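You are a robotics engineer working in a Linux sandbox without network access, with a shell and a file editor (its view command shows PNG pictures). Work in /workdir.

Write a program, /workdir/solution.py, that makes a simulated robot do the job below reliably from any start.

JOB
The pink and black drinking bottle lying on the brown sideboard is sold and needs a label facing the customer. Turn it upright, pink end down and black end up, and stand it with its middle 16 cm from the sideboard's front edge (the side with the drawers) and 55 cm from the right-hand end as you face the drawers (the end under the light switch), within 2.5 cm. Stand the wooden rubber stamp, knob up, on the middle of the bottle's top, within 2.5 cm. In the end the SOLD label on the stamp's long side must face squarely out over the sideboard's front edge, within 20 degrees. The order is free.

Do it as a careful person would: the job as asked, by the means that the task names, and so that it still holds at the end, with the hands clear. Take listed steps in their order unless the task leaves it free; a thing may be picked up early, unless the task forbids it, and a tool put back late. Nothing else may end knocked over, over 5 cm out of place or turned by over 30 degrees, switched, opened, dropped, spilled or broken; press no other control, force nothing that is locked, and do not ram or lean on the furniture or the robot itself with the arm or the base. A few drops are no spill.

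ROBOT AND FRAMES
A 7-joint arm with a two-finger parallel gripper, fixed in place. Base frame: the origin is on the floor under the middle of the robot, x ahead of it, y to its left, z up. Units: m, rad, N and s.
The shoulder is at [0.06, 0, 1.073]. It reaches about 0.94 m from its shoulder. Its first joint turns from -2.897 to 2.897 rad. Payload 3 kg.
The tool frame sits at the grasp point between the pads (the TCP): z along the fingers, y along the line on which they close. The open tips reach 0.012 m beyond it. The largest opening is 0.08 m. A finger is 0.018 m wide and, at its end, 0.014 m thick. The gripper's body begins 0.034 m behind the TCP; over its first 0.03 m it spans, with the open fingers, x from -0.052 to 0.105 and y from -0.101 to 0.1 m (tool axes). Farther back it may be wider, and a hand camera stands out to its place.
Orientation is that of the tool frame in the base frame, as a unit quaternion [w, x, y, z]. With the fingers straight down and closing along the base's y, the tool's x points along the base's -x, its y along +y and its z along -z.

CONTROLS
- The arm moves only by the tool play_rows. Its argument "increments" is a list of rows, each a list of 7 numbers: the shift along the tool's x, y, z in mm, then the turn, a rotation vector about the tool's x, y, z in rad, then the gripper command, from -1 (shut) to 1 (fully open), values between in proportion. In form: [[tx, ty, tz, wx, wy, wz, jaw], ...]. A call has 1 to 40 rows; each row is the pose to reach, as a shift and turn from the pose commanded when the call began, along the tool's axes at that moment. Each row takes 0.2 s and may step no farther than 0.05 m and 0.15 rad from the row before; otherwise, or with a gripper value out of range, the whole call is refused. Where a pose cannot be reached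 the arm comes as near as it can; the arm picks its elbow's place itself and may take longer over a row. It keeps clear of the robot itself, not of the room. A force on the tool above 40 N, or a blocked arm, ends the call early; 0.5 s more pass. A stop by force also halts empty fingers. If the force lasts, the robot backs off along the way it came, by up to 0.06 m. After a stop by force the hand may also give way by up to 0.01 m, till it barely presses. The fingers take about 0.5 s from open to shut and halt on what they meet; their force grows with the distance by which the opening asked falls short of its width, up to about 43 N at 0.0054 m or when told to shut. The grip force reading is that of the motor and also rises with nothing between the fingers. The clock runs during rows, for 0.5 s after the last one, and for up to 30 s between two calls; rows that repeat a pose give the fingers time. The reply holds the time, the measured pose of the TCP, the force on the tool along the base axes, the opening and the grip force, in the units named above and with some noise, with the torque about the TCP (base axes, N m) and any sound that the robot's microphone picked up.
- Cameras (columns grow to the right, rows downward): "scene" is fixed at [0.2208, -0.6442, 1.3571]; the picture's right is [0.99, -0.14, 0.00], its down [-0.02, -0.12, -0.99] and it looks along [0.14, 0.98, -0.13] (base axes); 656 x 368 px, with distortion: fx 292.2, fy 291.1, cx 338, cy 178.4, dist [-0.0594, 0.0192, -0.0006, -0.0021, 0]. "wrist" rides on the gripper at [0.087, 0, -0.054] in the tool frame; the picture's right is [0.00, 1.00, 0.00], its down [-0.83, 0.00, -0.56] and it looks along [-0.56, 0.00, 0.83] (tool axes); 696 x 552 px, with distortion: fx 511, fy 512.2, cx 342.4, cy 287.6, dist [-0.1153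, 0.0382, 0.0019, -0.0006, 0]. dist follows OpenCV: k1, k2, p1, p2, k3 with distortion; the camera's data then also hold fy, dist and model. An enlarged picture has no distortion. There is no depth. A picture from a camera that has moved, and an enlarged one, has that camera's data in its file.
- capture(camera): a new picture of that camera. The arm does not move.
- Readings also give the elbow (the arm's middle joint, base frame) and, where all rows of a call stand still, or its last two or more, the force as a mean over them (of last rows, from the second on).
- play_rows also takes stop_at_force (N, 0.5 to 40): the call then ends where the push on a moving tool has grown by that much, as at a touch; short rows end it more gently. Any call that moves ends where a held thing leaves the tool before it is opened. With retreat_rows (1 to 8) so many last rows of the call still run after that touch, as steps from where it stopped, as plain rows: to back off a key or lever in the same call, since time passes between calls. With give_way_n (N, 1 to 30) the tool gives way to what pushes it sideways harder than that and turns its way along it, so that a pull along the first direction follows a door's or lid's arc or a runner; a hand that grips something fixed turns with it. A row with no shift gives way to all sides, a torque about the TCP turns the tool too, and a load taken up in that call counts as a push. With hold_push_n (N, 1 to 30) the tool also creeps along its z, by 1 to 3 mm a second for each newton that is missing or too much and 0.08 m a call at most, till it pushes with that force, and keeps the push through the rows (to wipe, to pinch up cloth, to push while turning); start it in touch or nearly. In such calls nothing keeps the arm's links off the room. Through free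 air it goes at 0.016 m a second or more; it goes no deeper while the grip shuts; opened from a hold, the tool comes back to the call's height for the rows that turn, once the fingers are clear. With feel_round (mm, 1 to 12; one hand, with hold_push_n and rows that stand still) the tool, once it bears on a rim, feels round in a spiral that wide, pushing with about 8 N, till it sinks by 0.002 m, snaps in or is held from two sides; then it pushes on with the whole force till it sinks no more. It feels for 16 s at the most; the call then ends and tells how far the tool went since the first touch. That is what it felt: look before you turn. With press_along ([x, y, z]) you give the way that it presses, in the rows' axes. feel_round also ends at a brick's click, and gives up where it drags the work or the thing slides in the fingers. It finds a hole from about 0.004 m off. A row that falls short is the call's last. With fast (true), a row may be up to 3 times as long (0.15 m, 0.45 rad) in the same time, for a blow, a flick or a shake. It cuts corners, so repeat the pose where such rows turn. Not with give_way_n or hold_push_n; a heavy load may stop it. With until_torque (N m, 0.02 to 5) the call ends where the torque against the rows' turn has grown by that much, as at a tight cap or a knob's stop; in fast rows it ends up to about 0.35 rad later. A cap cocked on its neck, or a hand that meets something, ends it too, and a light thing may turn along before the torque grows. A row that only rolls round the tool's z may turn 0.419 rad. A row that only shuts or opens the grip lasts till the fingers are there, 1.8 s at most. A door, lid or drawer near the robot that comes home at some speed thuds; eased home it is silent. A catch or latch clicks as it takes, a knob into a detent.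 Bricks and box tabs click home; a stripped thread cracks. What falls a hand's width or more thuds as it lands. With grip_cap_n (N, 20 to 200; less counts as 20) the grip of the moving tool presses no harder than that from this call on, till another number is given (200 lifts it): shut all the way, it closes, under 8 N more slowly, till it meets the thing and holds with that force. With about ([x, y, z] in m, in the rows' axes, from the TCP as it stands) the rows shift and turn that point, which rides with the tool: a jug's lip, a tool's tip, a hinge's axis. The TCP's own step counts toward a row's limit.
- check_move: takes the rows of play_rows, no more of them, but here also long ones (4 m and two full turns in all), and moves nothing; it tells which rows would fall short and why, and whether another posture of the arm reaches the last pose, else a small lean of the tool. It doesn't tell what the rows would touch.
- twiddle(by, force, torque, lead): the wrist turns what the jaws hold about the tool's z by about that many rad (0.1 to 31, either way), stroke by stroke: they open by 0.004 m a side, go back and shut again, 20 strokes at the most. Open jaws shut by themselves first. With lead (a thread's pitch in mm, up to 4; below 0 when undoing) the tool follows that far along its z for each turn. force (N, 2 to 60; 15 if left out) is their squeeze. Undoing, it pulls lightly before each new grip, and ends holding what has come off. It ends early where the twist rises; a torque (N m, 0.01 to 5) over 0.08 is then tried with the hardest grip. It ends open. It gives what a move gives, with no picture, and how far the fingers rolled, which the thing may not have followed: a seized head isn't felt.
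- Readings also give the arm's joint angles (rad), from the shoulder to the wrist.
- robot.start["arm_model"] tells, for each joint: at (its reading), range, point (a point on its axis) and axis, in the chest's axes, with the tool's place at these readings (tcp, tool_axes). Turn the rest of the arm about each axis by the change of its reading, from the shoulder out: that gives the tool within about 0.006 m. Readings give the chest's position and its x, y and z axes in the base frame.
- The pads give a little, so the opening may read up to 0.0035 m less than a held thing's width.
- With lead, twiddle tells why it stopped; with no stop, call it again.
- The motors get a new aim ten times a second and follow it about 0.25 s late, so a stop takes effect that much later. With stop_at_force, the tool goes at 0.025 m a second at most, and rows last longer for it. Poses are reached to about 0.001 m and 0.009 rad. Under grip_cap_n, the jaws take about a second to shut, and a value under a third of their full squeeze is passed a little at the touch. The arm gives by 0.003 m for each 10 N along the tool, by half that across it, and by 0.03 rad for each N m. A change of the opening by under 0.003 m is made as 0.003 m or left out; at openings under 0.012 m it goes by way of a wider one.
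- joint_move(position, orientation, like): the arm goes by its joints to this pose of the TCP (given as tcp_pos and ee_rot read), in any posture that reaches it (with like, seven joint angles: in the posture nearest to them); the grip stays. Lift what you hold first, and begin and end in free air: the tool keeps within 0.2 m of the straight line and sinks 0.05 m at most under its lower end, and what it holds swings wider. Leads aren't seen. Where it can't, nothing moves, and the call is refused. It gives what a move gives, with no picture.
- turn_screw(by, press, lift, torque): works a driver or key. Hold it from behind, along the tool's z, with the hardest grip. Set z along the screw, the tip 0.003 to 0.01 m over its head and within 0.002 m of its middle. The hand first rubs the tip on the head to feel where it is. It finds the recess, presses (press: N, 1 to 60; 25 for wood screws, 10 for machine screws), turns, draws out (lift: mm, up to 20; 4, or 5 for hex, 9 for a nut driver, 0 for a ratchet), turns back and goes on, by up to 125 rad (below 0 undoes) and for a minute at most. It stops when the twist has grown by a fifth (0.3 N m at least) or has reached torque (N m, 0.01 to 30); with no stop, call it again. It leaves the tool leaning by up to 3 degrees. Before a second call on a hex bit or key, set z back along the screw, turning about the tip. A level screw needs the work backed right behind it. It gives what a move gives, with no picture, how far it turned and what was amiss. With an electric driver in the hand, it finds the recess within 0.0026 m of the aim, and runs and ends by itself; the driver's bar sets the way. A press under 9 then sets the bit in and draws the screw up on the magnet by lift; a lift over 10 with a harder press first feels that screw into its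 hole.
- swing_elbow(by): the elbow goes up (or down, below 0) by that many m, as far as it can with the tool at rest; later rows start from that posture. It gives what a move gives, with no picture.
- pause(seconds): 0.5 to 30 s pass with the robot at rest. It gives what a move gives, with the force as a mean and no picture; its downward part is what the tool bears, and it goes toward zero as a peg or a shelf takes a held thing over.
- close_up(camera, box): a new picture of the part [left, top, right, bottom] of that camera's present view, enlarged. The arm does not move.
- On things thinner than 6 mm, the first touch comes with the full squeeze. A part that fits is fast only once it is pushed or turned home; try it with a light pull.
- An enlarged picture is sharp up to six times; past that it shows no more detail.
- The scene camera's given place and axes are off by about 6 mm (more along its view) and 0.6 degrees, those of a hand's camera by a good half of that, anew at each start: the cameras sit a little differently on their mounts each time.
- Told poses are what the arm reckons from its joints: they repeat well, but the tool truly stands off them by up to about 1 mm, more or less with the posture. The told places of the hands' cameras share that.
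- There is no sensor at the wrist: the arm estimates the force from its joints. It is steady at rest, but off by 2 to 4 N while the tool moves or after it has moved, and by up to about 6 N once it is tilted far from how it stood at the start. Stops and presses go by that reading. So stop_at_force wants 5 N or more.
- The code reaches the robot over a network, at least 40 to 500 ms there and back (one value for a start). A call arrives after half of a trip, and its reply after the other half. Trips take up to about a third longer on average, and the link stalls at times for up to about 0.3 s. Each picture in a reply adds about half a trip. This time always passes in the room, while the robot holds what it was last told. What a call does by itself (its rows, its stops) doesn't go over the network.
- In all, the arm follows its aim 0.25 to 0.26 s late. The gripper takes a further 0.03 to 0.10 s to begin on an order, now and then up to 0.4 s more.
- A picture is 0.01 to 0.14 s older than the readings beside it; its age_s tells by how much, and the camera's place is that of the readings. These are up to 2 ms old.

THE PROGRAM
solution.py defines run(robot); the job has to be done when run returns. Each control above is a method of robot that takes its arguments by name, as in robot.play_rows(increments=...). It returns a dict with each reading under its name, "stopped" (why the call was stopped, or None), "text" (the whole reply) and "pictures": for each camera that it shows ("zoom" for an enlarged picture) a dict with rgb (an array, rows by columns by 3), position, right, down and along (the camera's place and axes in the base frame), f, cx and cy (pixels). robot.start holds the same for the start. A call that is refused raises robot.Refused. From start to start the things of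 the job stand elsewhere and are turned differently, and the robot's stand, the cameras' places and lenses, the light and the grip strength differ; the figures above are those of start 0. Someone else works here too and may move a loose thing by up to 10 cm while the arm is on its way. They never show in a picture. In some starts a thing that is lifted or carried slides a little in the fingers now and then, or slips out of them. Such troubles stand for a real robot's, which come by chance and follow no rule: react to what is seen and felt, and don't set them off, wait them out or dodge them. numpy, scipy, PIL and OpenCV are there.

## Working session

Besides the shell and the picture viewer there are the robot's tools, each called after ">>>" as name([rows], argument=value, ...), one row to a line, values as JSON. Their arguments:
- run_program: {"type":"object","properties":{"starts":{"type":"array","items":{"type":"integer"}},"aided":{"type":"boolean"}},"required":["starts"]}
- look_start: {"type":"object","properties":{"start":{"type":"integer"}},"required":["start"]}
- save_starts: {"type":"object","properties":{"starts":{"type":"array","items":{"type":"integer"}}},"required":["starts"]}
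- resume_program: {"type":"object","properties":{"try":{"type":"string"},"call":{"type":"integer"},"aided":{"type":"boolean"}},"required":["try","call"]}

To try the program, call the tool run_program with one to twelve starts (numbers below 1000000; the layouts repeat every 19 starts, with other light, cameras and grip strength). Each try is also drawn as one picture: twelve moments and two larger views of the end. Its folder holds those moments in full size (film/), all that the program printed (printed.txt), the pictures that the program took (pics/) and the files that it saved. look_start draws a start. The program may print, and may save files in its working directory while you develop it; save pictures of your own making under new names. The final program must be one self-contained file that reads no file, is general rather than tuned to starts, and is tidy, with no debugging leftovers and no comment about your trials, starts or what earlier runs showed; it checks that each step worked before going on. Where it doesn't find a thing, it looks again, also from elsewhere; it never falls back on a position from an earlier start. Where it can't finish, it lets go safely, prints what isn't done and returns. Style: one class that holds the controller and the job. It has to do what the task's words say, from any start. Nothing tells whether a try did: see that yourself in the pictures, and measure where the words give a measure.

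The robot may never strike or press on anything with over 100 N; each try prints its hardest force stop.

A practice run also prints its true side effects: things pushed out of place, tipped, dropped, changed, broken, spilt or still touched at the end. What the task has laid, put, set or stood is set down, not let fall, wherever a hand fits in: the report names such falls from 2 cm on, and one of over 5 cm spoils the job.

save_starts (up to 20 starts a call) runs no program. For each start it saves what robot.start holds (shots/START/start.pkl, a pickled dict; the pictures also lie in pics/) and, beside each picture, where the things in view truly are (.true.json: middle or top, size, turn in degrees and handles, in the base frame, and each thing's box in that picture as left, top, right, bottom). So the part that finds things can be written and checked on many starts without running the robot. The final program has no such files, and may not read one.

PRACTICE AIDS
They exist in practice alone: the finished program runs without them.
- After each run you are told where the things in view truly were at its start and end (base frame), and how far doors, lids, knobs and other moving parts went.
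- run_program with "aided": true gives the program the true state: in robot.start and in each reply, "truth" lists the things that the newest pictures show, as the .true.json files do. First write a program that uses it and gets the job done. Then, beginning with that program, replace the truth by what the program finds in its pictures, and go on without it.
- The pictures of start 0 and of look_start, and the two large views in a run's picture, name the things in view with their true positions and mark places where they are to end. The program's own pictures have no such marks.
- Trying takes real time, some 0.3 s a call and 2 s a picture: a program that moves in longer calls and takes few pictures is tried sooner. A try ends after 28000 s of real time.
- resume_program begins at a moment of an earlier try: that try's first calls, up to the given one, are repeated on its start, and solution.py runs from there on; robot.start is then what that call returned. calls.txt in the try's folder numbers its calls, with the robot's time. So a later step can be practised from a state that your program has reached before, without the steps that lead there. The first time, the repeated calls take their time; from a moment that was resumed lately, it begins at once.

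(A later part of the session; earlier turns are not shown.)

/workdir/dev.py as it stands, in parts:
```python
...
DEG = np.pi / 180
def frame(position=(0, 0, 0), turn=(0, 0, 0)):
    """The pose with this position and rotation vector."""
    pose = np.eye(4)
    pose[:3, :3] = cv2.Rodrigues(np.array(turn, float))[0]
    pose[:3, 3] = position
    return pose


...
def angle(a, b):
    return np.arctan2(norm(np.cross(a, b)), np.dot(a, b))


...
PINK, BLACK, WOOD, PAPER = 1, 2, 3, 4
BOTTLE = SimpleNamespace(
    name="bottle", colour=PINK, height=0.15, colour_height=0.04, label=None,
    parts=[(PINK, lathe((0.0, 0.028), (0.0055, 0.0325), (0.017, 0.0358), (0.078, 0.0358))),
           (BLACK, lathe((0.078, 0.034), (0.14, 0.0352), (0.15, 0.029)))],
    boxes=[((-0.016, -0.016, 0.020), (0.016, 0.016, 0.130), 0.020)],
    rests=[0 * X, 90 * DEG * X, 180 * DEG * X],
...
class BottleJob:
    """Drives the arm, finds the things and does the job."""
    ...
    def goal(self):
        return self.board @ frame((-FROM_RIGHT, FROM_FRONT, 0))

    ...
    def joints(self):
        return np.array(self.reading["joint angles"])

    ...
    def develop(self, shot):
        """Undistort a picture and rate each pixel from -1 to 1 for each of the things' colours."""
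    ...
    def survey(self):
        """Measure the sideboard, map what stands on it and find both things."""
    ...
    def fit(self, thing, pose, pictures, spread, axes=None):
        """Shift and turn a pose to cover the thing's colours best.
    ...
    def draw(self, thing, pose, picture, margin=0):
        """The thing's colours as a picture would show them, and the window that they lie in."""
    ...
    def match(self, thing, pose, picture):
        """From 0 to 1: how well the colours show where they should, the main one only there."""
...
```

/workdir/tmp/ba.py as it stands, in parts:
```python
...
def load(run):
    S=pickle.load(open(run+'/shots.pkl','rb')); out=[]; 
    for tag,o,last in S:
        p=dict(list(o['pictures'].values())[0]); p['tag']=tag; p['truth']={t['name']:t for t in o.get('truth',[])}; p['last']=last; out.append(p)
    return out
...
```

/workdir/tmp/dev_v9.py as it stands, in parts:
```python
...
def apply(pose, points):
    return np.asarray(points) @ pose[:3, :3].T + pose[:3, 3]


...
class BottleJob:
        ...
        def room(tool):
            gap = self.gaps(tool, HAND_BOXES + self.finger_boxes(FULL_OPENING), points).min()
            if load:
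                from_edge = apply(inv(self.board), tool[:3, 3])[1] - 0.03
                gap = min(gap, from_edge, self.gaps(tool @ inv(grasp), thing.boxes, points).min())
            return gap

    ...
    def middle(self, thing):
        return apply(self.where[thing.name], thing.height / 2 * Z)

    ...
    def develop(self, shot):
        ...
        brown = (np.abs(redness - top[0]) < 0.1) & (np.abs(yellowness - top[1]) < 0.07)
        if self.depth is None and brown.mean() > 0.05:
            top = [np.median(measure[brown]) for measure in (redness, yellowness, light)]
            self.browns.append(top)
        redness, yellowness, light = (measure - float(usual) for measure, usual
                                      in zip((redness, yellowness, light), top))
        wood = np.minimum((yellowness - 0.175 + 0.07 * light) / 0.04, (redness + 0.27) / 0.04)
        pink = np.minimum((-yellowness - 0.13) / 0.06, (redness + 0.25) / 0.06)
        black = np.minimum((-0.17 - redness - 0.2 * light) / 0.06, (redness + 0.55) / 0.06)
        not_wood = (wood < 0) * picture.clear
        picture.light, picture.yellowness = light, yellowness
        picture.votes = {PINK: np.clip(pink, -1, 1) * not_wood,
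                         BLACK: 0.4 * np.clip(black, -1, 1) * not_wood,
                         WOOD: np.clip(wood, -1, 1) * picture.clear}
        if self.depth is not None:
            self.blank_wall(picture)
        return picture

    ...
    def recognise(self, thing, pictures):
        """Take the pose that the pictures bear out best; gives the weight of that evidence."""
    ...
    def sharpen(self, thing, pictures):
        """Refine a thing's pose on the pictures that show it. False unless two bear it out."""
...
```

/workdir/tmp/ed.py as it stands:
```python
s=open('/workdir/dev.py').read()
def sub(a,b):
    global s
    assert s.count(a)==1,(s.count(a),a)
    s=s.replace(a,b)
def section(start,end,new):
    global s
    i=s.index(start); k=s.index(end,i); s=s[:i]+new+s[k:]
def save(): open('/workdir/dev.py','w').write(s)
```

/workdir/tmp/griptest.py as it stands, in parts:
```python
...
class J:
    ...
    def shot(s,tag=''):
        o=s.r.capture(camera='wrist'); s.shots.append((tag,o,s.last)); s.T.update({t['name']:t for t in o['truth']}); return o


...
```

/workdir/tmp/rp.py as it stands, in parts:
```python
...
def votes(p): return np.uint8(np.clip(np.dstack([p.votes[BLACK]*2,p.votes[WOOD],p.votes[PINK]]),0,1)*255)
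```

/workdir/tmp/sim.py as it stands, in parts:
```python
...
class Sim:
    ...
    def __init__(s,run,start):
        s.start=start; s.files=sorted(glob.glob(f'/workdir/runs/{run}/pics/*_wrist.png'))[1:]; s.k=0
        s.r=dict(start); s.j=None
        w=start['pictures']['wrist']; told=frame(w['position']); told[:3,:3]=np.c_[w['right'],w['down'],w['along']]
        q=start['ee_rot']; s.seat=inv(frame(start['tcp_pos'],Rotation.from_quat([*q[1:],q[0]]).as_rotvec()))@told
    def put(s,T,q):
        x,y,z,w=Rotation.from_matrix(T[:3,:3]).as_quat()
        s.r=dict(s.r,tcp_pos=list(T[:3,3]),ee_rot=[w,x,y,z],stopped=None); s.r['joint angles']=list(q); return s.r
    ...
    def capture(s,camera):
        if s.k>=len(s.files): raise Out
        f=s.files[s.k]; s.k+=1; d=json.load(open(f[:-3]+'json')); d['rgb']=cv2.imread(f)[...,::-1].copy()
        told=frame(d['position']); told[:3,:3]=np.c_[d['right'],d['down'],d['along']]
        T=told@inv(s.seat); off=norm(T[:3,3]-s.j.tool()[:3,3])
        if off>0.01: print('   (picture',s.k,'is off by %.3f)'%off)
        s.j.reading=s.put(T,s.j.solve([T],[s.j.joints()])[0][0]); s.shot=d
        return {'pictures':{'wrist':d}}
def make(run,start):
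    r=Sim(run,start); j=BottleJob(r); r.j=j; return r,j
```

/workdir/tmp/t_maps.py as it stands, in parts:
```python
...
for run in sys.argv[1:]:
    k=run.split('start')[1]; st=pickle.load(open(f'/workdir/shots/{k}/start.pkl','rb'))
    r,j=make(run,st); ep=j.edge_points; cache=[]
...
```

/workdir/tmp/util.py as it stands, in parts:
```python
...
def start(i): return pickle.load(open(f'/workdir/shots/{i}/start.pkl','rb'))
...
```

```bash
cd /workdir && cat > tmp/t403.py <<'E'
import sys; sys.path.insert(0,'/workdir/tmp')
from sim import *
st=pickle.load(open('/workdir/shots/403/start.pkl','rb'))
r,j=make('033_start403',st)
j.survey(); n=r.k; print('survey pics',n,'of',len(r.files),'browns',np.round(np.median(j.browns,axis=0),3), 'board',j.board[:3,3].round(3))
pose=frame((0.455,0.56,0.8)); tiles=[]
r.r['grip_width']=0.08
while r.k<len(r.files):
    p=j.capture(); rgb=cv2.undistort(r.shot['rgb'],p.matrix,np.array(r.shot['dist']))
    c,w=j.draw(BOTTLE,pose,p)
    s=''
    for col in (PINK,BLACK):
        v=p.votes[col][w][c==col]; s+=' col%d n %d yes %d no %d'%(col,len(v),(v>0).sum(),(v<0).sum())
    print(r.k,'match %.2f'%j.match(BOTTLE,pose,p),s)
    V=np.uint8(np.clip(np.dstack([p.votes[BLACK]*2,p.votes[WOOD],p.votes[PINK]]),0,1)*255)
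    if r.k>n+3: tiles.append(cv2.resize(np.hstack([rgb,V]),None,fx=0.5,fy=0.5))
while len(tiles)%2: tiles.append(tiles[0]*0)
cv2.imwrite('tmp/view_403.png',np.vstack([np.hstack(tiles[i:i+2]) for i in range(0,min(len(tiles),10),2)])[...,::-1])
E
python3 tmp/t403.py | grep -v "is off"
```

```text
survey pics 11 of 24 browns [ 0.242 -0.03   4.263] board [0.732 0.057 0.801]
12 match 0.00  col1 n 0 yes 0 no 0 col2 n 0 yes 0 no 0
13 match 0.00  col1 n 0 yes 0 no 0 col2 n 0 yes 0 no 0
14 match 0.32  col1 n 7218 yes 6312 no 906 col2 n 151881 yes 63525 no 85378
15 match 0.75  col1 n 8414 yes 8266 no 148 col2 n 24149 yes 18380 no 5769
16 match 0.63  col1 n 8416 yes 8109 no 307 col2 n 24613 yes 12764 no 9326
17 match 0.57  col1 n 8383 yes 8038 no 345 col2 n 24644 yes 12049 no 12595
18 match 0.57  col1 n 8411 yes 8019 no 392 col2 n 24579 yes 12420 no 12079
19 match 0.75  col1 n 8388 yes 8244 no 144 col2 n 24547 yes 18558 no 5989
20 match 0.59  col1 n 8362 yes 7994 no 368 col2 n 24547 yes 12066 no 10579
21 match 0.58  col1 n 8410 yes 8035 no 375 col2 n 24594 yes 12613 no 11981
22 match 0.55  col1 n 8414 yes 8031 no 383 col2 n 24596 yes 11612 no 12924
23 match 0.74  col1 n 8385 yes 8236 no 149 col2 n 24446 yes 18421 no 6017
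24 match 0.61  col1 n 8364 yes 8060 no 304 col2 n 24541 yes 12454 no 9903
```

View /workdir/tmp/view_403.png

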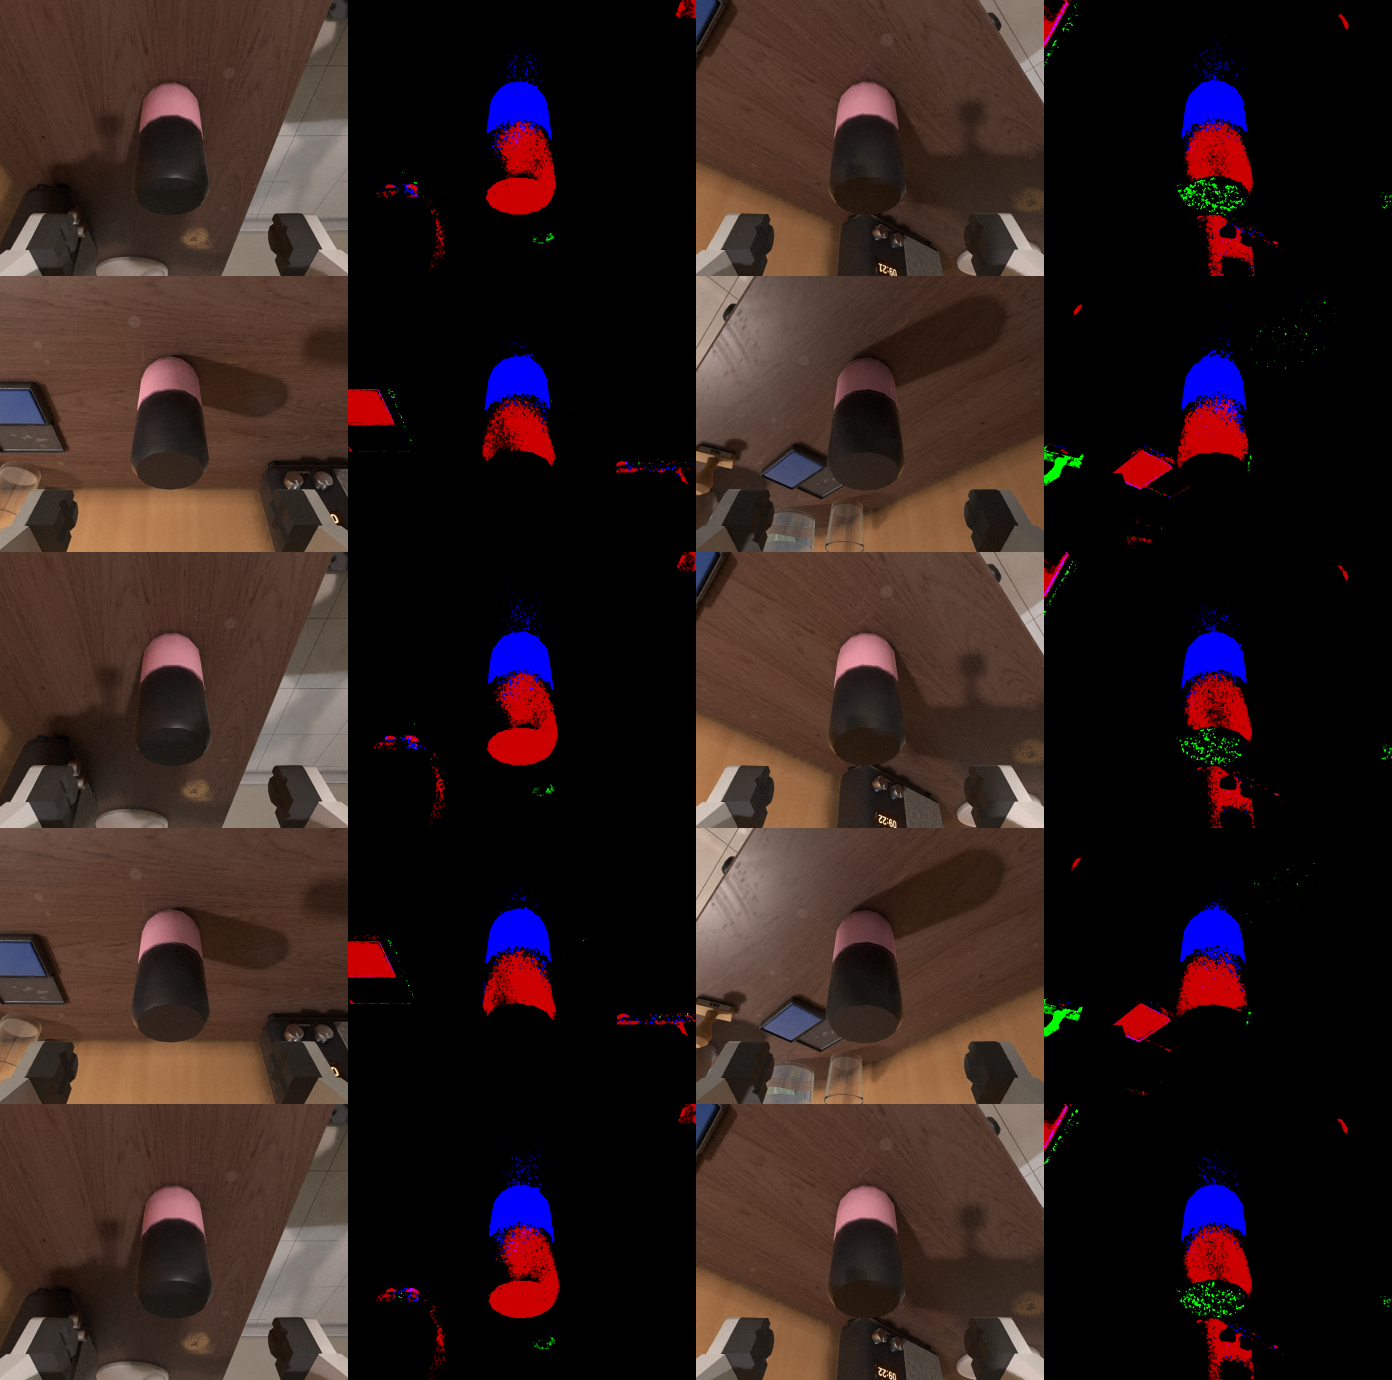

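```bash
cd /workdir && mkdir -p tmp/states && cat > tmp/t_states.py <<'E'
import sys; sys.path.insert(0,'/workdir/tmp')
from sim import *
cv2.setNumThreads(1)
for run in sys.argv[1:]:
    k=run.split('start')[1]; st=pickle.load(open(f'/workdir/shots/{k}/start.pkl','rb'))
    r,j=make(run,st)
    try: j.survey()
    except BaseException as e: print(run,'FAILED',repr(e),flush=True); continue
    pickle.dump(dict(mount=j.mount,board=j.board,depth=j.depth,clutter=j.clutter,where=j.where,browns=j.browns,n=r.k),open(f'/workdir/tmp/states/{run}.pkl','wb'))
E
ls -d runs/019_* runs/023_* runs/024_* runs/028_* runs/033_* | cut -d/ -f2 > tmp/list.txt; export OMP_NUM_THREADS=1 OPENBLAS_NUM_THREADS=1
python3 tmp/t_states.py $(sed -n '1~2p' tmp/list.txt) > tmp/st_a.txt 2>&1 &
python3 tmp/t_states.py $(sed -n '2~2p' tmp/list.txt) > tmp/st_b.txt 2>&1; wait; grep -hv "is off" tmp/st_a.txt tmp/st_b.txt; ls tmp/states | wc -l
```

```text
60
```

```bash
cd /workdir && cat > tmp/lib.py <<'E'
import sys,importlib.util; sys.path.insert(0,'/workdir/tmp')
from sim import *
cv2.setNumThreads(1)
def module(path):
    sp=importlib.util.spec_from_file_location('m',path); m=importlib.util.module_from_spec(sp); sp.loader.exec_module(m); return m
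def load(run,mod=dev):
    k=run.split('start')[1]; st=pickle.load(open(f'/workdir/shots/{k}/start.pkl','rb'))
    r=Sim(run,st); j=mod.BottleJob(r); r.j=j; S=pickle.load(open(f'/workdir/tmp/states/{run}.pkl','rb')); n=S.pop('n')
    j.__dict__.update(S); r.k=n; return r,j,n
def pic(r,j,k,width=0.08):
    d=json.load(open(r.files[k][:-3]+'json')); d['rgb']=cv2.imread(r.files[k])[...,::-1].copy()
    told=frame(d['position']); told[:3,:3]=np.c_[d['right'],d['down'],d['along']]
    j.reading=dict(r.put(told@inv(r.seat),j.joints()),grip_width=width); p=j.develop(d); p.shot=d; p.k=k
    return p
def centred(r,j,n,point):
    """indices of the close views of a point, in groups"""
    groups=[]
    for k in range(n,len(r.files)):
        d=json.load(open(r.files[k][:-3]+'json')); v=point-np.array(d['position'])
        if angle(v,np.array(d['along']))<3.5*DEG and 0.26<norm(v)<0.38:
            if groups and groups[-1][-1]==k-1: groups[-1].append(k)
            else: groups.append([k])
    return groups
E
cat > tmp/t_black.py <<'E'
from lib import *
rng=np.random.default_rng(0); D=[]
for run in open('/workdir/tmp/list.txt').read().split():
    r,j,n=load(run); G=centred(r,j,n,j.goal()[:3,3]+0.075*Z)
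    if not G: print(run,'none'); continue
    ms=[]
    for k in G[0][:3]:
        p=pic(r,j,k); pose=j.fit(BOTTLE,j.goal(),[p],(0.02,0.02,0,0,0,0.5)); ms.append(j.match(BOTTLE,pose,p))
        c,w=j.draw(BOTTLE,pose,p,margin=40)
        rgb=cv2.undistort(p.shot['rgb'].astype(np.float32),p.matrix,np.array(p.shot['dist'])); R,Gr,B=cv2.split(np.log(cv2.GaussianBlur(rgb,(0,0),0.9)+2))
        red=R-Gr-np.median(j.browns,axis=0)[0]
        F=np.dstack([red,p.yellowness,p.light,p.votes[BLACK]])[w]; ok=p.clear[w]>0
        ins=(cv2.erode(np.uint8(c==BLACK),np.ones((9,9)))>0)&ok; out=(cv2.dilate(np.uint8(c>0),np.ones((11,11)))==0)&ok
        D.append((run,F[ins][rng.integers(0,ins.sum(),1500)],F[out][rng.integers(0,out.sum(),1500)]))
    print(run,[len(g) for g in G],np.round(ms,2),flush=True)
pickle.dump(D,open('/workdir/tmp/black.pkl','wb'))
E
cd tmp && OMP_NUM_THREADS=1 python3 t_black.py | paste - - | column -t -s$'\t'; python3 - <<'E'
import pickle,numpy as np,cv2
D=pickle.load(open('/workdir/tmp/black.pkl','rb'))
I=np.vstack([d[1] for d in D]); O=np.vstack([d[2] for d in D])
print('inside yes %.2f; outside yes %.3f'%((I[:,3]>0).mean(),(O[:,3]>0).mean()))
for nm,A in (('inside no',I[I[:,3]<0]),('inside yes',I[I[:,3]>0]),('outside no',O[O[:,3]<0])):
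    print(nm,len(A)); print(np.percentile(A[:,:3],[2,10,25,50,75,90,98],axis=0).T.round(2))
def h(A):
    H=np.histogram2d(A[:,2],A[:,0],[np.linspace(-1.6,1.0,131),np.linspace(-0.5,0.3,161)])[0][::-1]; return np.uint8(np.clip(np.log1p(H)/6,0,1)*255)
img=cv2.resize(np.dstack([h(O),h(O)//2,h(I)]),None,fx=5,fy=5,interpolation=0)
P=lambda r,l:(int((r+0.5)*1000),int((1.0-l)*250))
cv2.line(img,P(-0.17-0.2*-1.6,-1.6),P(-0.17-0.2,1.0),(0,255,0))
for l in (0,-0.5,-1): cv2.putText(img,str(l),P(-0.5,l),0,0.5,(255,255,255)); cv2.line(img,P(-0.5,l),P(0.3,l),(60,60,60))
for r in (-0.2,-0.1,0,0.1): cv2.putText(img,str(r),P(r,0.9),0,0.5,(255,255,255)); cv2.line(img,P(r,1),P(r,-1.6),(60,60,60))
cv2.imwrite('/workdir/tmp/black.png',img)
E
```

```text
inside yes 0.87; outside yes 0.111
inside no 14964
[[-0.1  -0.08 -0.06 -0.    0.02  0.05  0.16]
 [-0.1   0.01  0.05  0.15  0.2   0.22  0.23]
 [-1.13 -0.92 -0.81 -0.68 -0.45 -0.3  -0.19]]
inside yes 157313
[[-0.29 -0.27 -0.26 -0.23 -0.15 -0.08 -0.  ]
 [-0.12 -0.07 -0.02  0.02  0.06  0.11  0.19]
 [-1.11 -0.91 -0.79 -0.65 -0.49 -0.33 -0.14]]
outside no 151576
[[-0.1  -0.04 -0.01  0.02  0.05  0.08  0.16]
 [-0.1  -0.06 -0.03 -0.01  0.01  0.05  0.12]
 [-0.71 -0.49 -0.19 -0.05  0.05  0.14  0.29]]bash: column: command not found
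```

View /workdir/tmp/black.png

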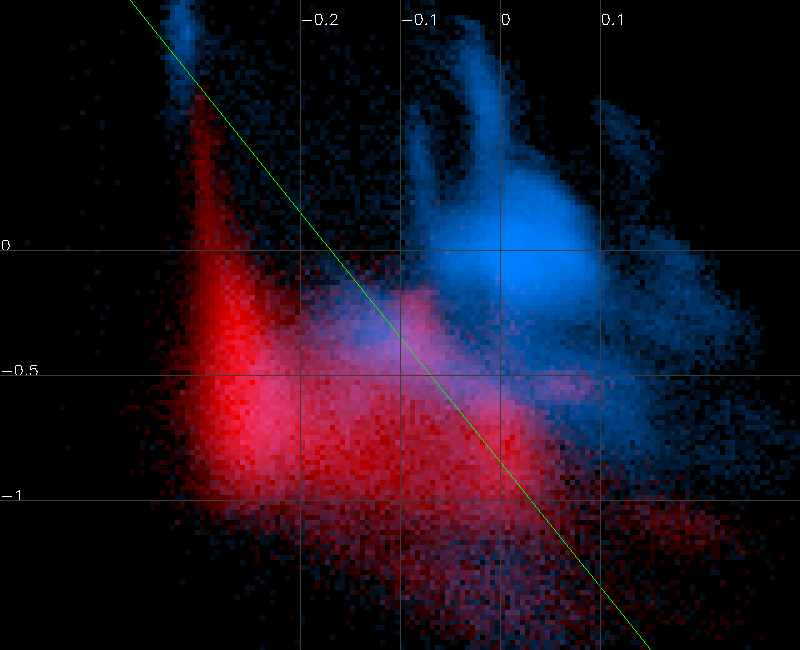

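```bash
cd /workdir && python3 - <<'E'
exec(open('tmp/ed.py').read())
sub("""        black = np.minimum((-0.17 - redness - 0.2 * light) / 0.06, (redness + 0.55) / 0.06)
""","""        # Dark brown tells nothing: it may be a shadow, or black that mirrors the warm room.
        black = np.interp(redness + 0.2 * light, (-0.23, -0.17, -0.1, -0.07), (1, 0, 0, -1))
        black = np.minimum(np.float32(black), (redness + 0.55) / 0.06)
""")
save()
E
cat > tmp/t_insp.py <<'E'
from lib import *
old=module('/workdir/tmp/dev_v9.py')
for run in sys.argv[1:]:
    line=run
    for mod in (old,dev):
        r,j,n=load(run,mod); B=mod.BOTTLE; k0=run.split('start')[1]
        G=centred(r,j,n,j.goal()[:3,3]+0.075*Z); line+=' |'
        for g in G:
            pics=[]; ok=False; j.where['bottle']=j.goal()
            for i,k in enumerate(g):
                pics=pics[-2:]+[pic(r,j,k)]
                if j.recognise(B,pics)>0.15 and j.sharpen(B,pics): ok=True; break
            P=j.where['bottle']; e=apply(inv(j.goal()),j.middle(B))-0.075*Z
            line+=' %s%d/%d e(%d %d %d) t%d m%.2f'%('ok' if ok else 'NO',i+1,len(g),*np.rint(1000*e),angle(P[:3,2],Z)/DEG,sorted(j.match(B,P,p) for p in pics)[-2:][0])
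    print(line,flush=True)
E
cd tmp; export OMP_NUM_THREADS=1 OPENBLAS_NUM_THREADS=1
python3 t_insp.py $(sed -n '1~2p' list.txt) > in_a.txt 2>&1 &
python3 t_insp.py $(sed -n '2~2p' list.txt) > in_b.txt 2>&1; wait; sort in_a.txt in_b.txt | cut -c5- | sed 's/start//'
```

```text
100 | ok2/2 e(-3 1 0) t0 m0.82 ok2/2 e(-2 1 0) t0 m0.84 | ok2/2 e(-3 1 0) t0 m0.95 ok2/2 e(-2 1 0) t0 m0.90
101 | ok2/2 e(-1 2 0) t0 m0.83 ok2/2 e(-1 2 0) t0 m0.87 | ok2/2 e(-1 2 0) t0 m0.94 ok2/2 e(-1 2 0) t0 m0.92
102 | ok2/2 e(-1 0 0) t0 m0.76 ok2/2 e(-1 0 0) t0 m0.83 | ok2/2 e(-1 0 0) t0 m0.90 ok2/2 e(-1 0 0) t0 m0.86
103 | ok2/2 e(-1 1 0) t0 m0.81 ok2/2 e(0 2 0) t0 m0.86 | ok2/2 e(-1 1 0) t0 m0.94 ok2/2 e(0 1 0) t0 m0.89
104 | ok2/2 e(-4 1 0) t0 m0.92 ok2/2 e(-3 1 0) t0 m0.81 | ok2/2 e(-4 1 0) t0 m0.96 ok2/2 e(-3 1 0) t0 m0.89
105 | ok2/2 e(-2 -1 0) t0 m0.92 ok2/2 e(-2 0 0) t0 m0.86 | ok2/2 e(-2 0 0) t0 m0.95 ok2/2 e(-2 0 0) t0 m0.90
106 | ok2/2 e(-2 2 0) t0 m0.93 ok2/2 e(-1 2 0) t0 m0.86 | ok2/2 e(-1 2 0) t0 m0.97 ok2/2 e(-1 2 0) t0 m0.89
107 | ok2/2 e(-1 1 0) t0 m0.80 ok3/3 e(0 0 0) t0 m0.77 | ok2/2 e(-1 1 0) t0 m0.92 ok2/3 e(1 1 0) t0 m0.81
108 | ok2/2 e(-1 2 0) t0 m0.76 ok2/2 e(0 3 0) t0 m0.84 | ok2/2 e(-1 3 0) t0 m0.93 ok2/2 e(0 3 0) t0 m0.87
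109 | |
110 | ok2/2 e(-2 2 0) t0 m0.79 ok2/2 e(-2 1 0) t0 m0.85 | ok2/2 e(-2 1 0) t0 m0.93 ok2/2 e(-2 1 0) t0 m0.89
111 | ok2/2 e(-1 1 0) t0 m0.81 ok2/2 e(0 1 0) t0 m0.84 | ok2/2 e(-1 0 0) t0 m0.93 ok2/2 e(0 1 0) t0 m0.87
112 | ok2/2 e(-2 2 0) t0 m0.84 ok2/2 e(-1 2 0) t0 m0.85 | ok2/2 e(-1 2 0) t0 m0.94 ok2/2 e(-1 2 0) t0 m0.90
113 | ok2/2 e(-1 0 0) t0 m0.94 ok2/2 e(0 0 0) t0 m0.85 | ok2/2 e(-1 0 0) t0 m0.96 ok2/2 e(0 0 0) t0 m0.88
114 | ok2/2 e(-2 1 0) t0 m0.80 ok2/2 e(-1 3 0) t0 m0.85 | ok2/2 e(-2 1 0) t0 m0.94 ok2/2 e(-1 2 0) t0 m0.88
115 | ok2/2 e(-3 0 0) t0 m0.81 ok2/2 e(-2 0 0) t0 m0.84 | ok2/2 e(-3 0 0) t0 m0.94 ok2/2 e(-2 0 0) t0 m0.88
116 | ok5/5 e(0 1 0) t0 m0.88 ok2/2 e(-1 2 0) t0 m0.84 | ok2/5 e(0 2 0) t0 m0.92 ok2/2 e(0 2 0) t0 m0.87
117 | ok2/2 e(-1 1 0) t0 m0.78 ok2/2 e(-1 1 0) t0 m0.77 | ok2/2 e(-1 1 0) t0 m0.92 ok2/2 e(-1 1 0) t0 m0.85
118 | ok2/2 e(-1 0 0) t0 m0.79 ok2/2 e(-1 0 0) t0 m0.85 | ok2/2 e(-1 0 0) t0 m0.92 ok2/2 e(-1 0 0) t0 m0.88
128 | ok2/2 e(-2 1 0) t0 m0.93 ok2/2 e(-2 1 0) t0 m0.89 | ok2/2 e(-2 1 0) t0 m0.96 ok2/2 e(-2 1 0) t0 m0.92
147 | ok2/2 e(-2 2 0) t0 m0.77 ok2/2 e(-2 2 0) t0 m0.84 | ok2/2 e(-2 2 0) t0 m0.92 ok2/2 e(-2 2 0) t0 m0.87
200 | ok2/2 e(-1 1 0) t0 m0.92 ok2/2 e(0 1 0) t0 m0.86 | ok2/2 e(-1 1 0) t0 m0.95 ok2/2 e(0 1 0) t0 m0.89
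201 | ok2/2 e(-2 0 0) t0 m0.92 ok2/2 e(-2 0 0) t0 m0.75 | ok2/2 e(-2 0 0) t0 m0.95 ok2/2 e(-1 0 0) t0 m0.85
202 | ok2/2 e(-2 1 0) t0 m0.85 ok2/2 e(-1 1 0) t0 m0.81 | ok2/2 e(-2 1 0) t0 m0.95 ok2/2 e(-1 1 0) t0 m0.88
345678 | ok2/2 e(-1 0 0) t0 m0.91 ok2/2 e(-1 0 0) t0 m0.83 | ok2/2 e(-1 0 0) t0 m0.96 ok2/2 e(-1 0 0) t0 m0.89
5021 | ok2/2 e(-1 1 0) t0 m0.80 ok3/3 e(-1 1 0) t0 m0.83 | ok2/2 e(-1 1 0) t0 m0.88 ok2/3 e(-1 1 0) t0 m0.77
5022 | ok2/2 e(0 1 0) t0 m0.78 ok2/2 e(0 1 0) t0 m0.87 | ok2/2 e(0 1 0) t0 m0.93 ok2/2 e(0 1 0) t0 m0.91
5023 | ok2/2 e(-2 1 0) t0 m0.80 ok2/2 e(-2 2 0) t0 m0.85 | ok2/2 e(-2 2 0) t0 m0.94 ok2/2 e(-2 2 0) t0 m0.88
5024 | ok2/2 e(0 2 0) t0 m0.77 ok2/2 e(0 3 0) t0 m0.83 | ok2/2 e(0 2 0) t0 m0.91 ok2/2 e(0 2 0) t0 m0.86
5025 | ok2/2 e(0 0 0) t0 m0.89 ok2/2 e(0 1 0) t0 m0.74 | ok2/2 e(0 0 0) t0 m0.95 ok2/2 e(-1 1 0) t0 m0.86
5029 | ok2/2 e(-1 1 0) t0 m0.84 ok2/2 e(0 1 0) t0 m0.85 | ok2/2 e(-1 1 0) t0 m0.94 ok2/2 e(0 1 0) t0 m0.88
5031 | ok2/2 e(-2 0 0) t0 m0.77 ok2/2 e(-1 1 0) t0 m0.83 | ok2/2 e(-2 0 0) t0 m0.93 ok2/2 e(-1 1 0) t0 m0.86
5032 | ok2/2 e(-2 1 0) t0 m0.83 ok2/2 e(-2 1 0) t0 m0.86 | ok2/2 e(-2 1 0) t0 m0.95 ok2/2 e(-2 1 0) t0 m0.88
70001 | ok2/2 e(-3 2 0) t0 m0.81 ok2/2 e(-2 1 0) t0 m0.71 | ok2/2 e(-3 1 0) t0 m0.93 ok2/2 e(-2 1 0) t0 m0.85
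812345 | ok2/2 e(-2 2 0) t0 m0.77 ok2/2 e(-1 2 0) t0 m0.87 | ok2/2 e(-2 2 0) t0 m0.94 ok2/2 e(-1 2 0) t0 m0.89
999983 | ok2/2 e(-1 0 0) t0 m0.92 ok2/2 e(-1 1 0) t0 m0.86 | ok2/2 e(-1 1 0) t0 m0.96 ok2/2 e(-1 1 0) t0 m0.91
300 | ok2/2 e(-1 2 0) t0 m0.71 ok2/2 e(-2 2 0) t0 m0.84 | ok2/2 e(-1 3 0) t0 m0.92 ok2/2 e(-2 2 0) t0 m0.87
301 | ok2/2 e(-1 1 0) t0 m0.84 ok2/2 e(-1 2 0) t0 m0.85 | ok2/2 e(-1 1 0) t0 m0.94 ok2/2 e(0 1 0) t0 m0.90
302 | ok2/2 e(0 -5 0) t0 m0.87 ok2/2 e(0 -5 0) t0 m0.86 | ok2/2 e(0 -5 0) t0 m0.95 ok2/2 e(0 -5 0) t0 m0.89
303 | ok2/2 e(-3 0 0) t0 m0.87 ok2/2 e(-3 0 0) t0 m0.79 | ok2/2 e(-3 0 0) t0 m0.94 ok2/2 e(-3 0 0) t0 m0.88
304 | ok2/2 e(-2 0 0) t0 m0.83 ok2/2 e(-3 1 0) t0 m0.85 | ok2/2 e(-2 1 0) t0 m0.93 ok2/2 e(-2 1 0) t0 m0.90
305 | ok2/2 e(1 1 0) t0 m0.90 ok2/2 e(1 0 0) t0 m0.79 | ok2/2 e(1 1 0) t0 m0.94 ok2/2 e(1 0 0) t0 m0.88
306 | ok2/2 e(-2 1 0) t0 m0.78 ok2/2 e(-2 1 0) t0 m0.85 | ok2/2 e(-2 1 0) t0 m0.94 ok2/2 e(-2 1 0) t0 m0.88
307 | ok2/2 e(-1 1 0) t0 m0.88 ok2/2 e(1 1 0) t0 m0.82 | ok2/2 e(-1 1 0) t0 m0.96 ok2/2 e(0 1 0) t0 m0.90
308 | ok2/2 e(-2 2 0) t0 m0.93 ok2/2 e(-2 2 0) t0 m0.86 | ok2/2 e(-2 2 0) t0 m0.96 ok2/2 e(-2 2 0) t0 m0.90
309 | ok2/2 e(0 2 0) t0 m0.79 ok2/2 e(1 2 0) t0 m0.77 | ok2/2 e(0 2 0) t0 m0.94 ok2/2 e(1 2 0) t0 m0.88
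310 | ok2/2 e(0 1 0) t0 m0.85 ok2/2 e(1 1 0) t0 m0.87 | ok2/2 e(0 1 0) t0 m0.95 ok2/2 e(1 1 0) t0 m0.90
311 | ok2/2 e(-2 3 0) t0 m0.82 ok2/2 e(-2 3 0) t0 m0.84 | ok2/2 e(-2 2 0) t0 m0.94 ok2/2 e(-2 3 0) t0 m0.87
400 | ok2/2 e(-1 1 0) t0 m0.91 ok2/2 e(-2 2 0) t0 m0.78 | ok2/2 e(-1 1 0) t0 m0.95 ok2/2 e(-1 2 0) t0 m0.88
401 | ok2/2 e(-2 2 0) t0 m0.74 ok2/2 e(-2 2 0) t0 m0.82 | ok2/2 e(-2 2 0) t0 m0.90 ok2/2 e(-2 2 0) t0 m0.86
402 | ok2/2 e(-3 1 0) t0 m0.84 ok2/2 e(-3 1 0) t0 m0.77 | ok2/2 e(-3 1 0) t0 m0.95 ok2/2 e(-3 2 0) t0 m0.90
403 | NO10/10 e(-2 1 0) t0 m0.63 | NO10/10 e(-3 1 0) t0 m0.68
404 | ok2/2 e(-1 1 0) t0 m0.80 ok2/2 e(-1 1 0) t0 m0.80 | ok2/2 e(-1 1 0) t0 m0.96 ok2/2 e(0 1 0) t0 m0.88
405 | ok2/2 e(-1 1 0) t0 m0.77 ok2/2 e(-1 1 0) t0 m0.85 | ok2/2 e(-1 1 0) t0 m0.93 ok2/2 e(-1 1 0) t0 m0.89
406 | ok2/2 e(-2 1 0) t0 m0.85 ok2/2 e(-1 1 0) t0 m0.85 | ok2/2 e(-2 1 0) t0 m0.95 ok2/2 e(-2 1 0) t0 m0.89
407 | ok2/2 e(-2 0 0) t0 m0.81 ok2/2 e(-3 0 0) t0 m0.85 | ok2/2 e(-2 0 0) t0 m0.93 ok2/2 e(-2 0 0) t0 m0.91
408 | ok2/2 e(-3 2 0) t0 m0.91 ok3/3 e(-2 1 0) t0 m0.75 | ok2/2 e(-3 2 0) t0 m0.95 ok2/3 e(-1 3 0) t0 m0.86
409 | ok2/2 e(-3 0 0) t0 m0.93 ok2/2 e(-2 0 0) t0 m0.86 | ok2/2 e(-2 0 0) t0 m0.96 ok2/2 e(-3 0 0) t0 m0.88
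410 | ok2/2 e(-2 2 0) t0 m0.90 ok2/2 e(-2 3 0) t0 m0.77 | ok2/2 e(-2 2 0) t0 m0.95 ok2/2 e(-1 3 0) t0 m0.88
411 | ok2/2 e(0 0 0) t0 m0.80 NO1/1 e(-15 -128 -39) t90 m0.67 | ok2/2 e(0 0 0) t0 m0.93 NO1/1 e(1 -1 0) t0 m0.86
```

```bash
cd /workdir/tmp && cat > t403b.py <<'E'
from lib import *
for run in ('033_start403','033_start401','023_start116','033_start409'):
    r,j,n=load(run); G=centred(r,j,n,j.goal()[:3,3]+0.075*Z); print(run,np.median(j.browns,axis=0).round(3)); tiles=[]
    for k in G[0][:4]:
        p=pic(r,j,k); pose=j.fit(BOTTLE,j.goal(),[p],(0.02,0.02,0,0,0,0.5)); c,w=j.draw(BOTTLE,pose,p,margin=40)
        rgb=cv2.undistort(p.shot['rgb'].astype(np.float32),p.matrix,np.array(p.shot['dist'])); R,Gr,B=cv2.split(np.log(cv2.GaussianBlur(rgb,(0,0),0.9)+2))
        red=R-Gr-np.median(j.browns,axis=0)[0]; F=np.dstack([red,p.yellowness,p.light,p.votes[BLACK]])[w]; ok=p.clear[w]>0
        ins=(cv2.erode(np.uint8(c==BLACK),np.ones((9,9)))>0)&ok; out=(cv2.dilate(np.uint8(c>0),np.ones((11,11)))==0)&ok
        I=F[ins]; no=I[I[:,3]<0]
        print('  m%.2f yes %.2f neutral %.2f no %.2f'%(j.match(BOTTLE,pose,p),(I[:,3]>0).mean(),(I[:,3]==0).mean(),(I[:,3]<0).mean()),'yes',np.median(I[I[:,3]>0][:,:3],axis=0).round(2),'no',np.median(no[:,:3],axis=0).round(2) if len(no) else '','around',np.median(F[out][:,:3],axis=0).round(2),'rgb',np.median(rgb[w][ins],axis=0),np.median(rgb[w][out],axis=0))
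        v=p.votes[BLACK][w]; V=np.uint8(np.dstack([(v>0)*255,(v==0)*120,(p.votes[PINK][w]>0)*255]))
        tiles.append(cv2.resize(np.hstack([np.uint8(np.clip(rgb[w]*1.8,0,255)),V]),(340,260)))
    if run.endswith('403'): cv2.imwrite('view_403b.png',np.hstack(tiles)[...,::-1])
E
python3 t403b.py
```

```text
033_start403 [ 0.242 -0.03   4.263]
  m0.82 yes 0.83 neutral 0.11 no 0.07 yes [-0.08  0.   -0.91] no [ 0.12 -0.01 -0.96] around [ 0.14 -0.03 -0.3 ] rgb [31.374023 25.996094 22.90625 ] [71.50488  47.11328  37.318848]
  m0.69 yes 0.57 neutral 0.19 no 0.24 yes [-0.09 -0.02 -0.84] no [ 0.18  0.19 -1.08] around [ 0.18 -0.02 -0.32] rgb [34.125   25.      22.09375] [72.680176 46.57422  35.61133 ]
  m0.63 yes 0.54 neutral 0.09 no 0.36 yes [-0.09 -0.   -0.81] no [ 0.06  0.02 -0.55] around [ 0.17 -0.   -0.05] rgb [43.089844 35.01172  29.      ] [95.145996 62.032715 47.371094]
  m0.66 yes 0.56 neutral 0.17 no 0.27 yes [-0.04  0.01 -1.35] no [ 0.06  0.   -0.7 ] around [ 0.15 -0.01 -0.25] rgb [24.90625 20.      17.03125] [74.45117 50.62207 39.3125 ]
033_start401 [ 0.291 -0.032  3.933]
  m0.92 yes 0.88 neutral 0.12 no 0.00 yes [-0.2   0.01 -0.62] no [ 0.06  0.12 -0.73] around [ 0.01 -0.01 -0.13] rgb [28.75     24.734375 23.214844] [56.58203  40.714844 33.800293]
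  m0.90 yes 0.76 neutral 0.24 no 0.01 yes [-0.23  0.02 -0.52] no [-0.01 -0.02 -0.41] around [0.04 0.02 0.05] rgb [34.       29.15332  25.634766] [69.11133 49.28125 39.59375]
023_start116 [ 0.311 -0.019  3.878]
  m0.95 yes 0.90 neutral 0.10 no 0.00 yes [-0.2   0.01 -0.6 ] no [ 0.05  0.22 -0.68] around [ 0.01 -0.   -0.09] rgb [27.      23.09375 21.9375 ] [57.25     40.072266 32.152344]
  m0.92 yes 0.66 neutral 0.33 no 0.01 yes [-0.25  0.02 -0.33] no [-0.06  0.04 -0.17] around [0.03 0.02 0.28] rgb [42.       35.851562 30.      ] [85.231445 59.875    46.895508]
  m0.90 yes 0.67 neutral 0.32 no 0.00 yes [-0.22  0.04 -0.83] no [ 0.23 -0.14 -1.52] around [0.02 0.02 0.16] rgb [27.96875  25.003906 22.0625  ] [74.08203 52.89258 41.55078]
  m0.92 yes 0.94 neutral 0.05 no 0.00 yes [-0.23  0.04 -1.03] no [ 0.17 -0.03 -1.22] around [-0.08  0.    0.19] rgb [17.9375 15.0625 13.    ] [72.83887 55.      46.25293]
033_start409 [ 0.27  -0.044  4.046]
  m0.96 yes 0.98 neutral 0.02 no 0.00 yes [-0.23  0.05 -0.8 ] no [ 0.1  -0.12 -1.01] around [-0.02 -0.01 -0.04] rgb [25.0625   23.924805 22.09375 ] [66.75    50.48535 43.80664]
  m0.96 yes 0.97 neutral 0.03 no 0.00 yes [-0.2   0.02 -0.68] no  around [ 0.01 -0.01 -0.15] rgb [29.      26.03125 26.0625 ] [61.117188 44.660156 38.15625 ]
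```

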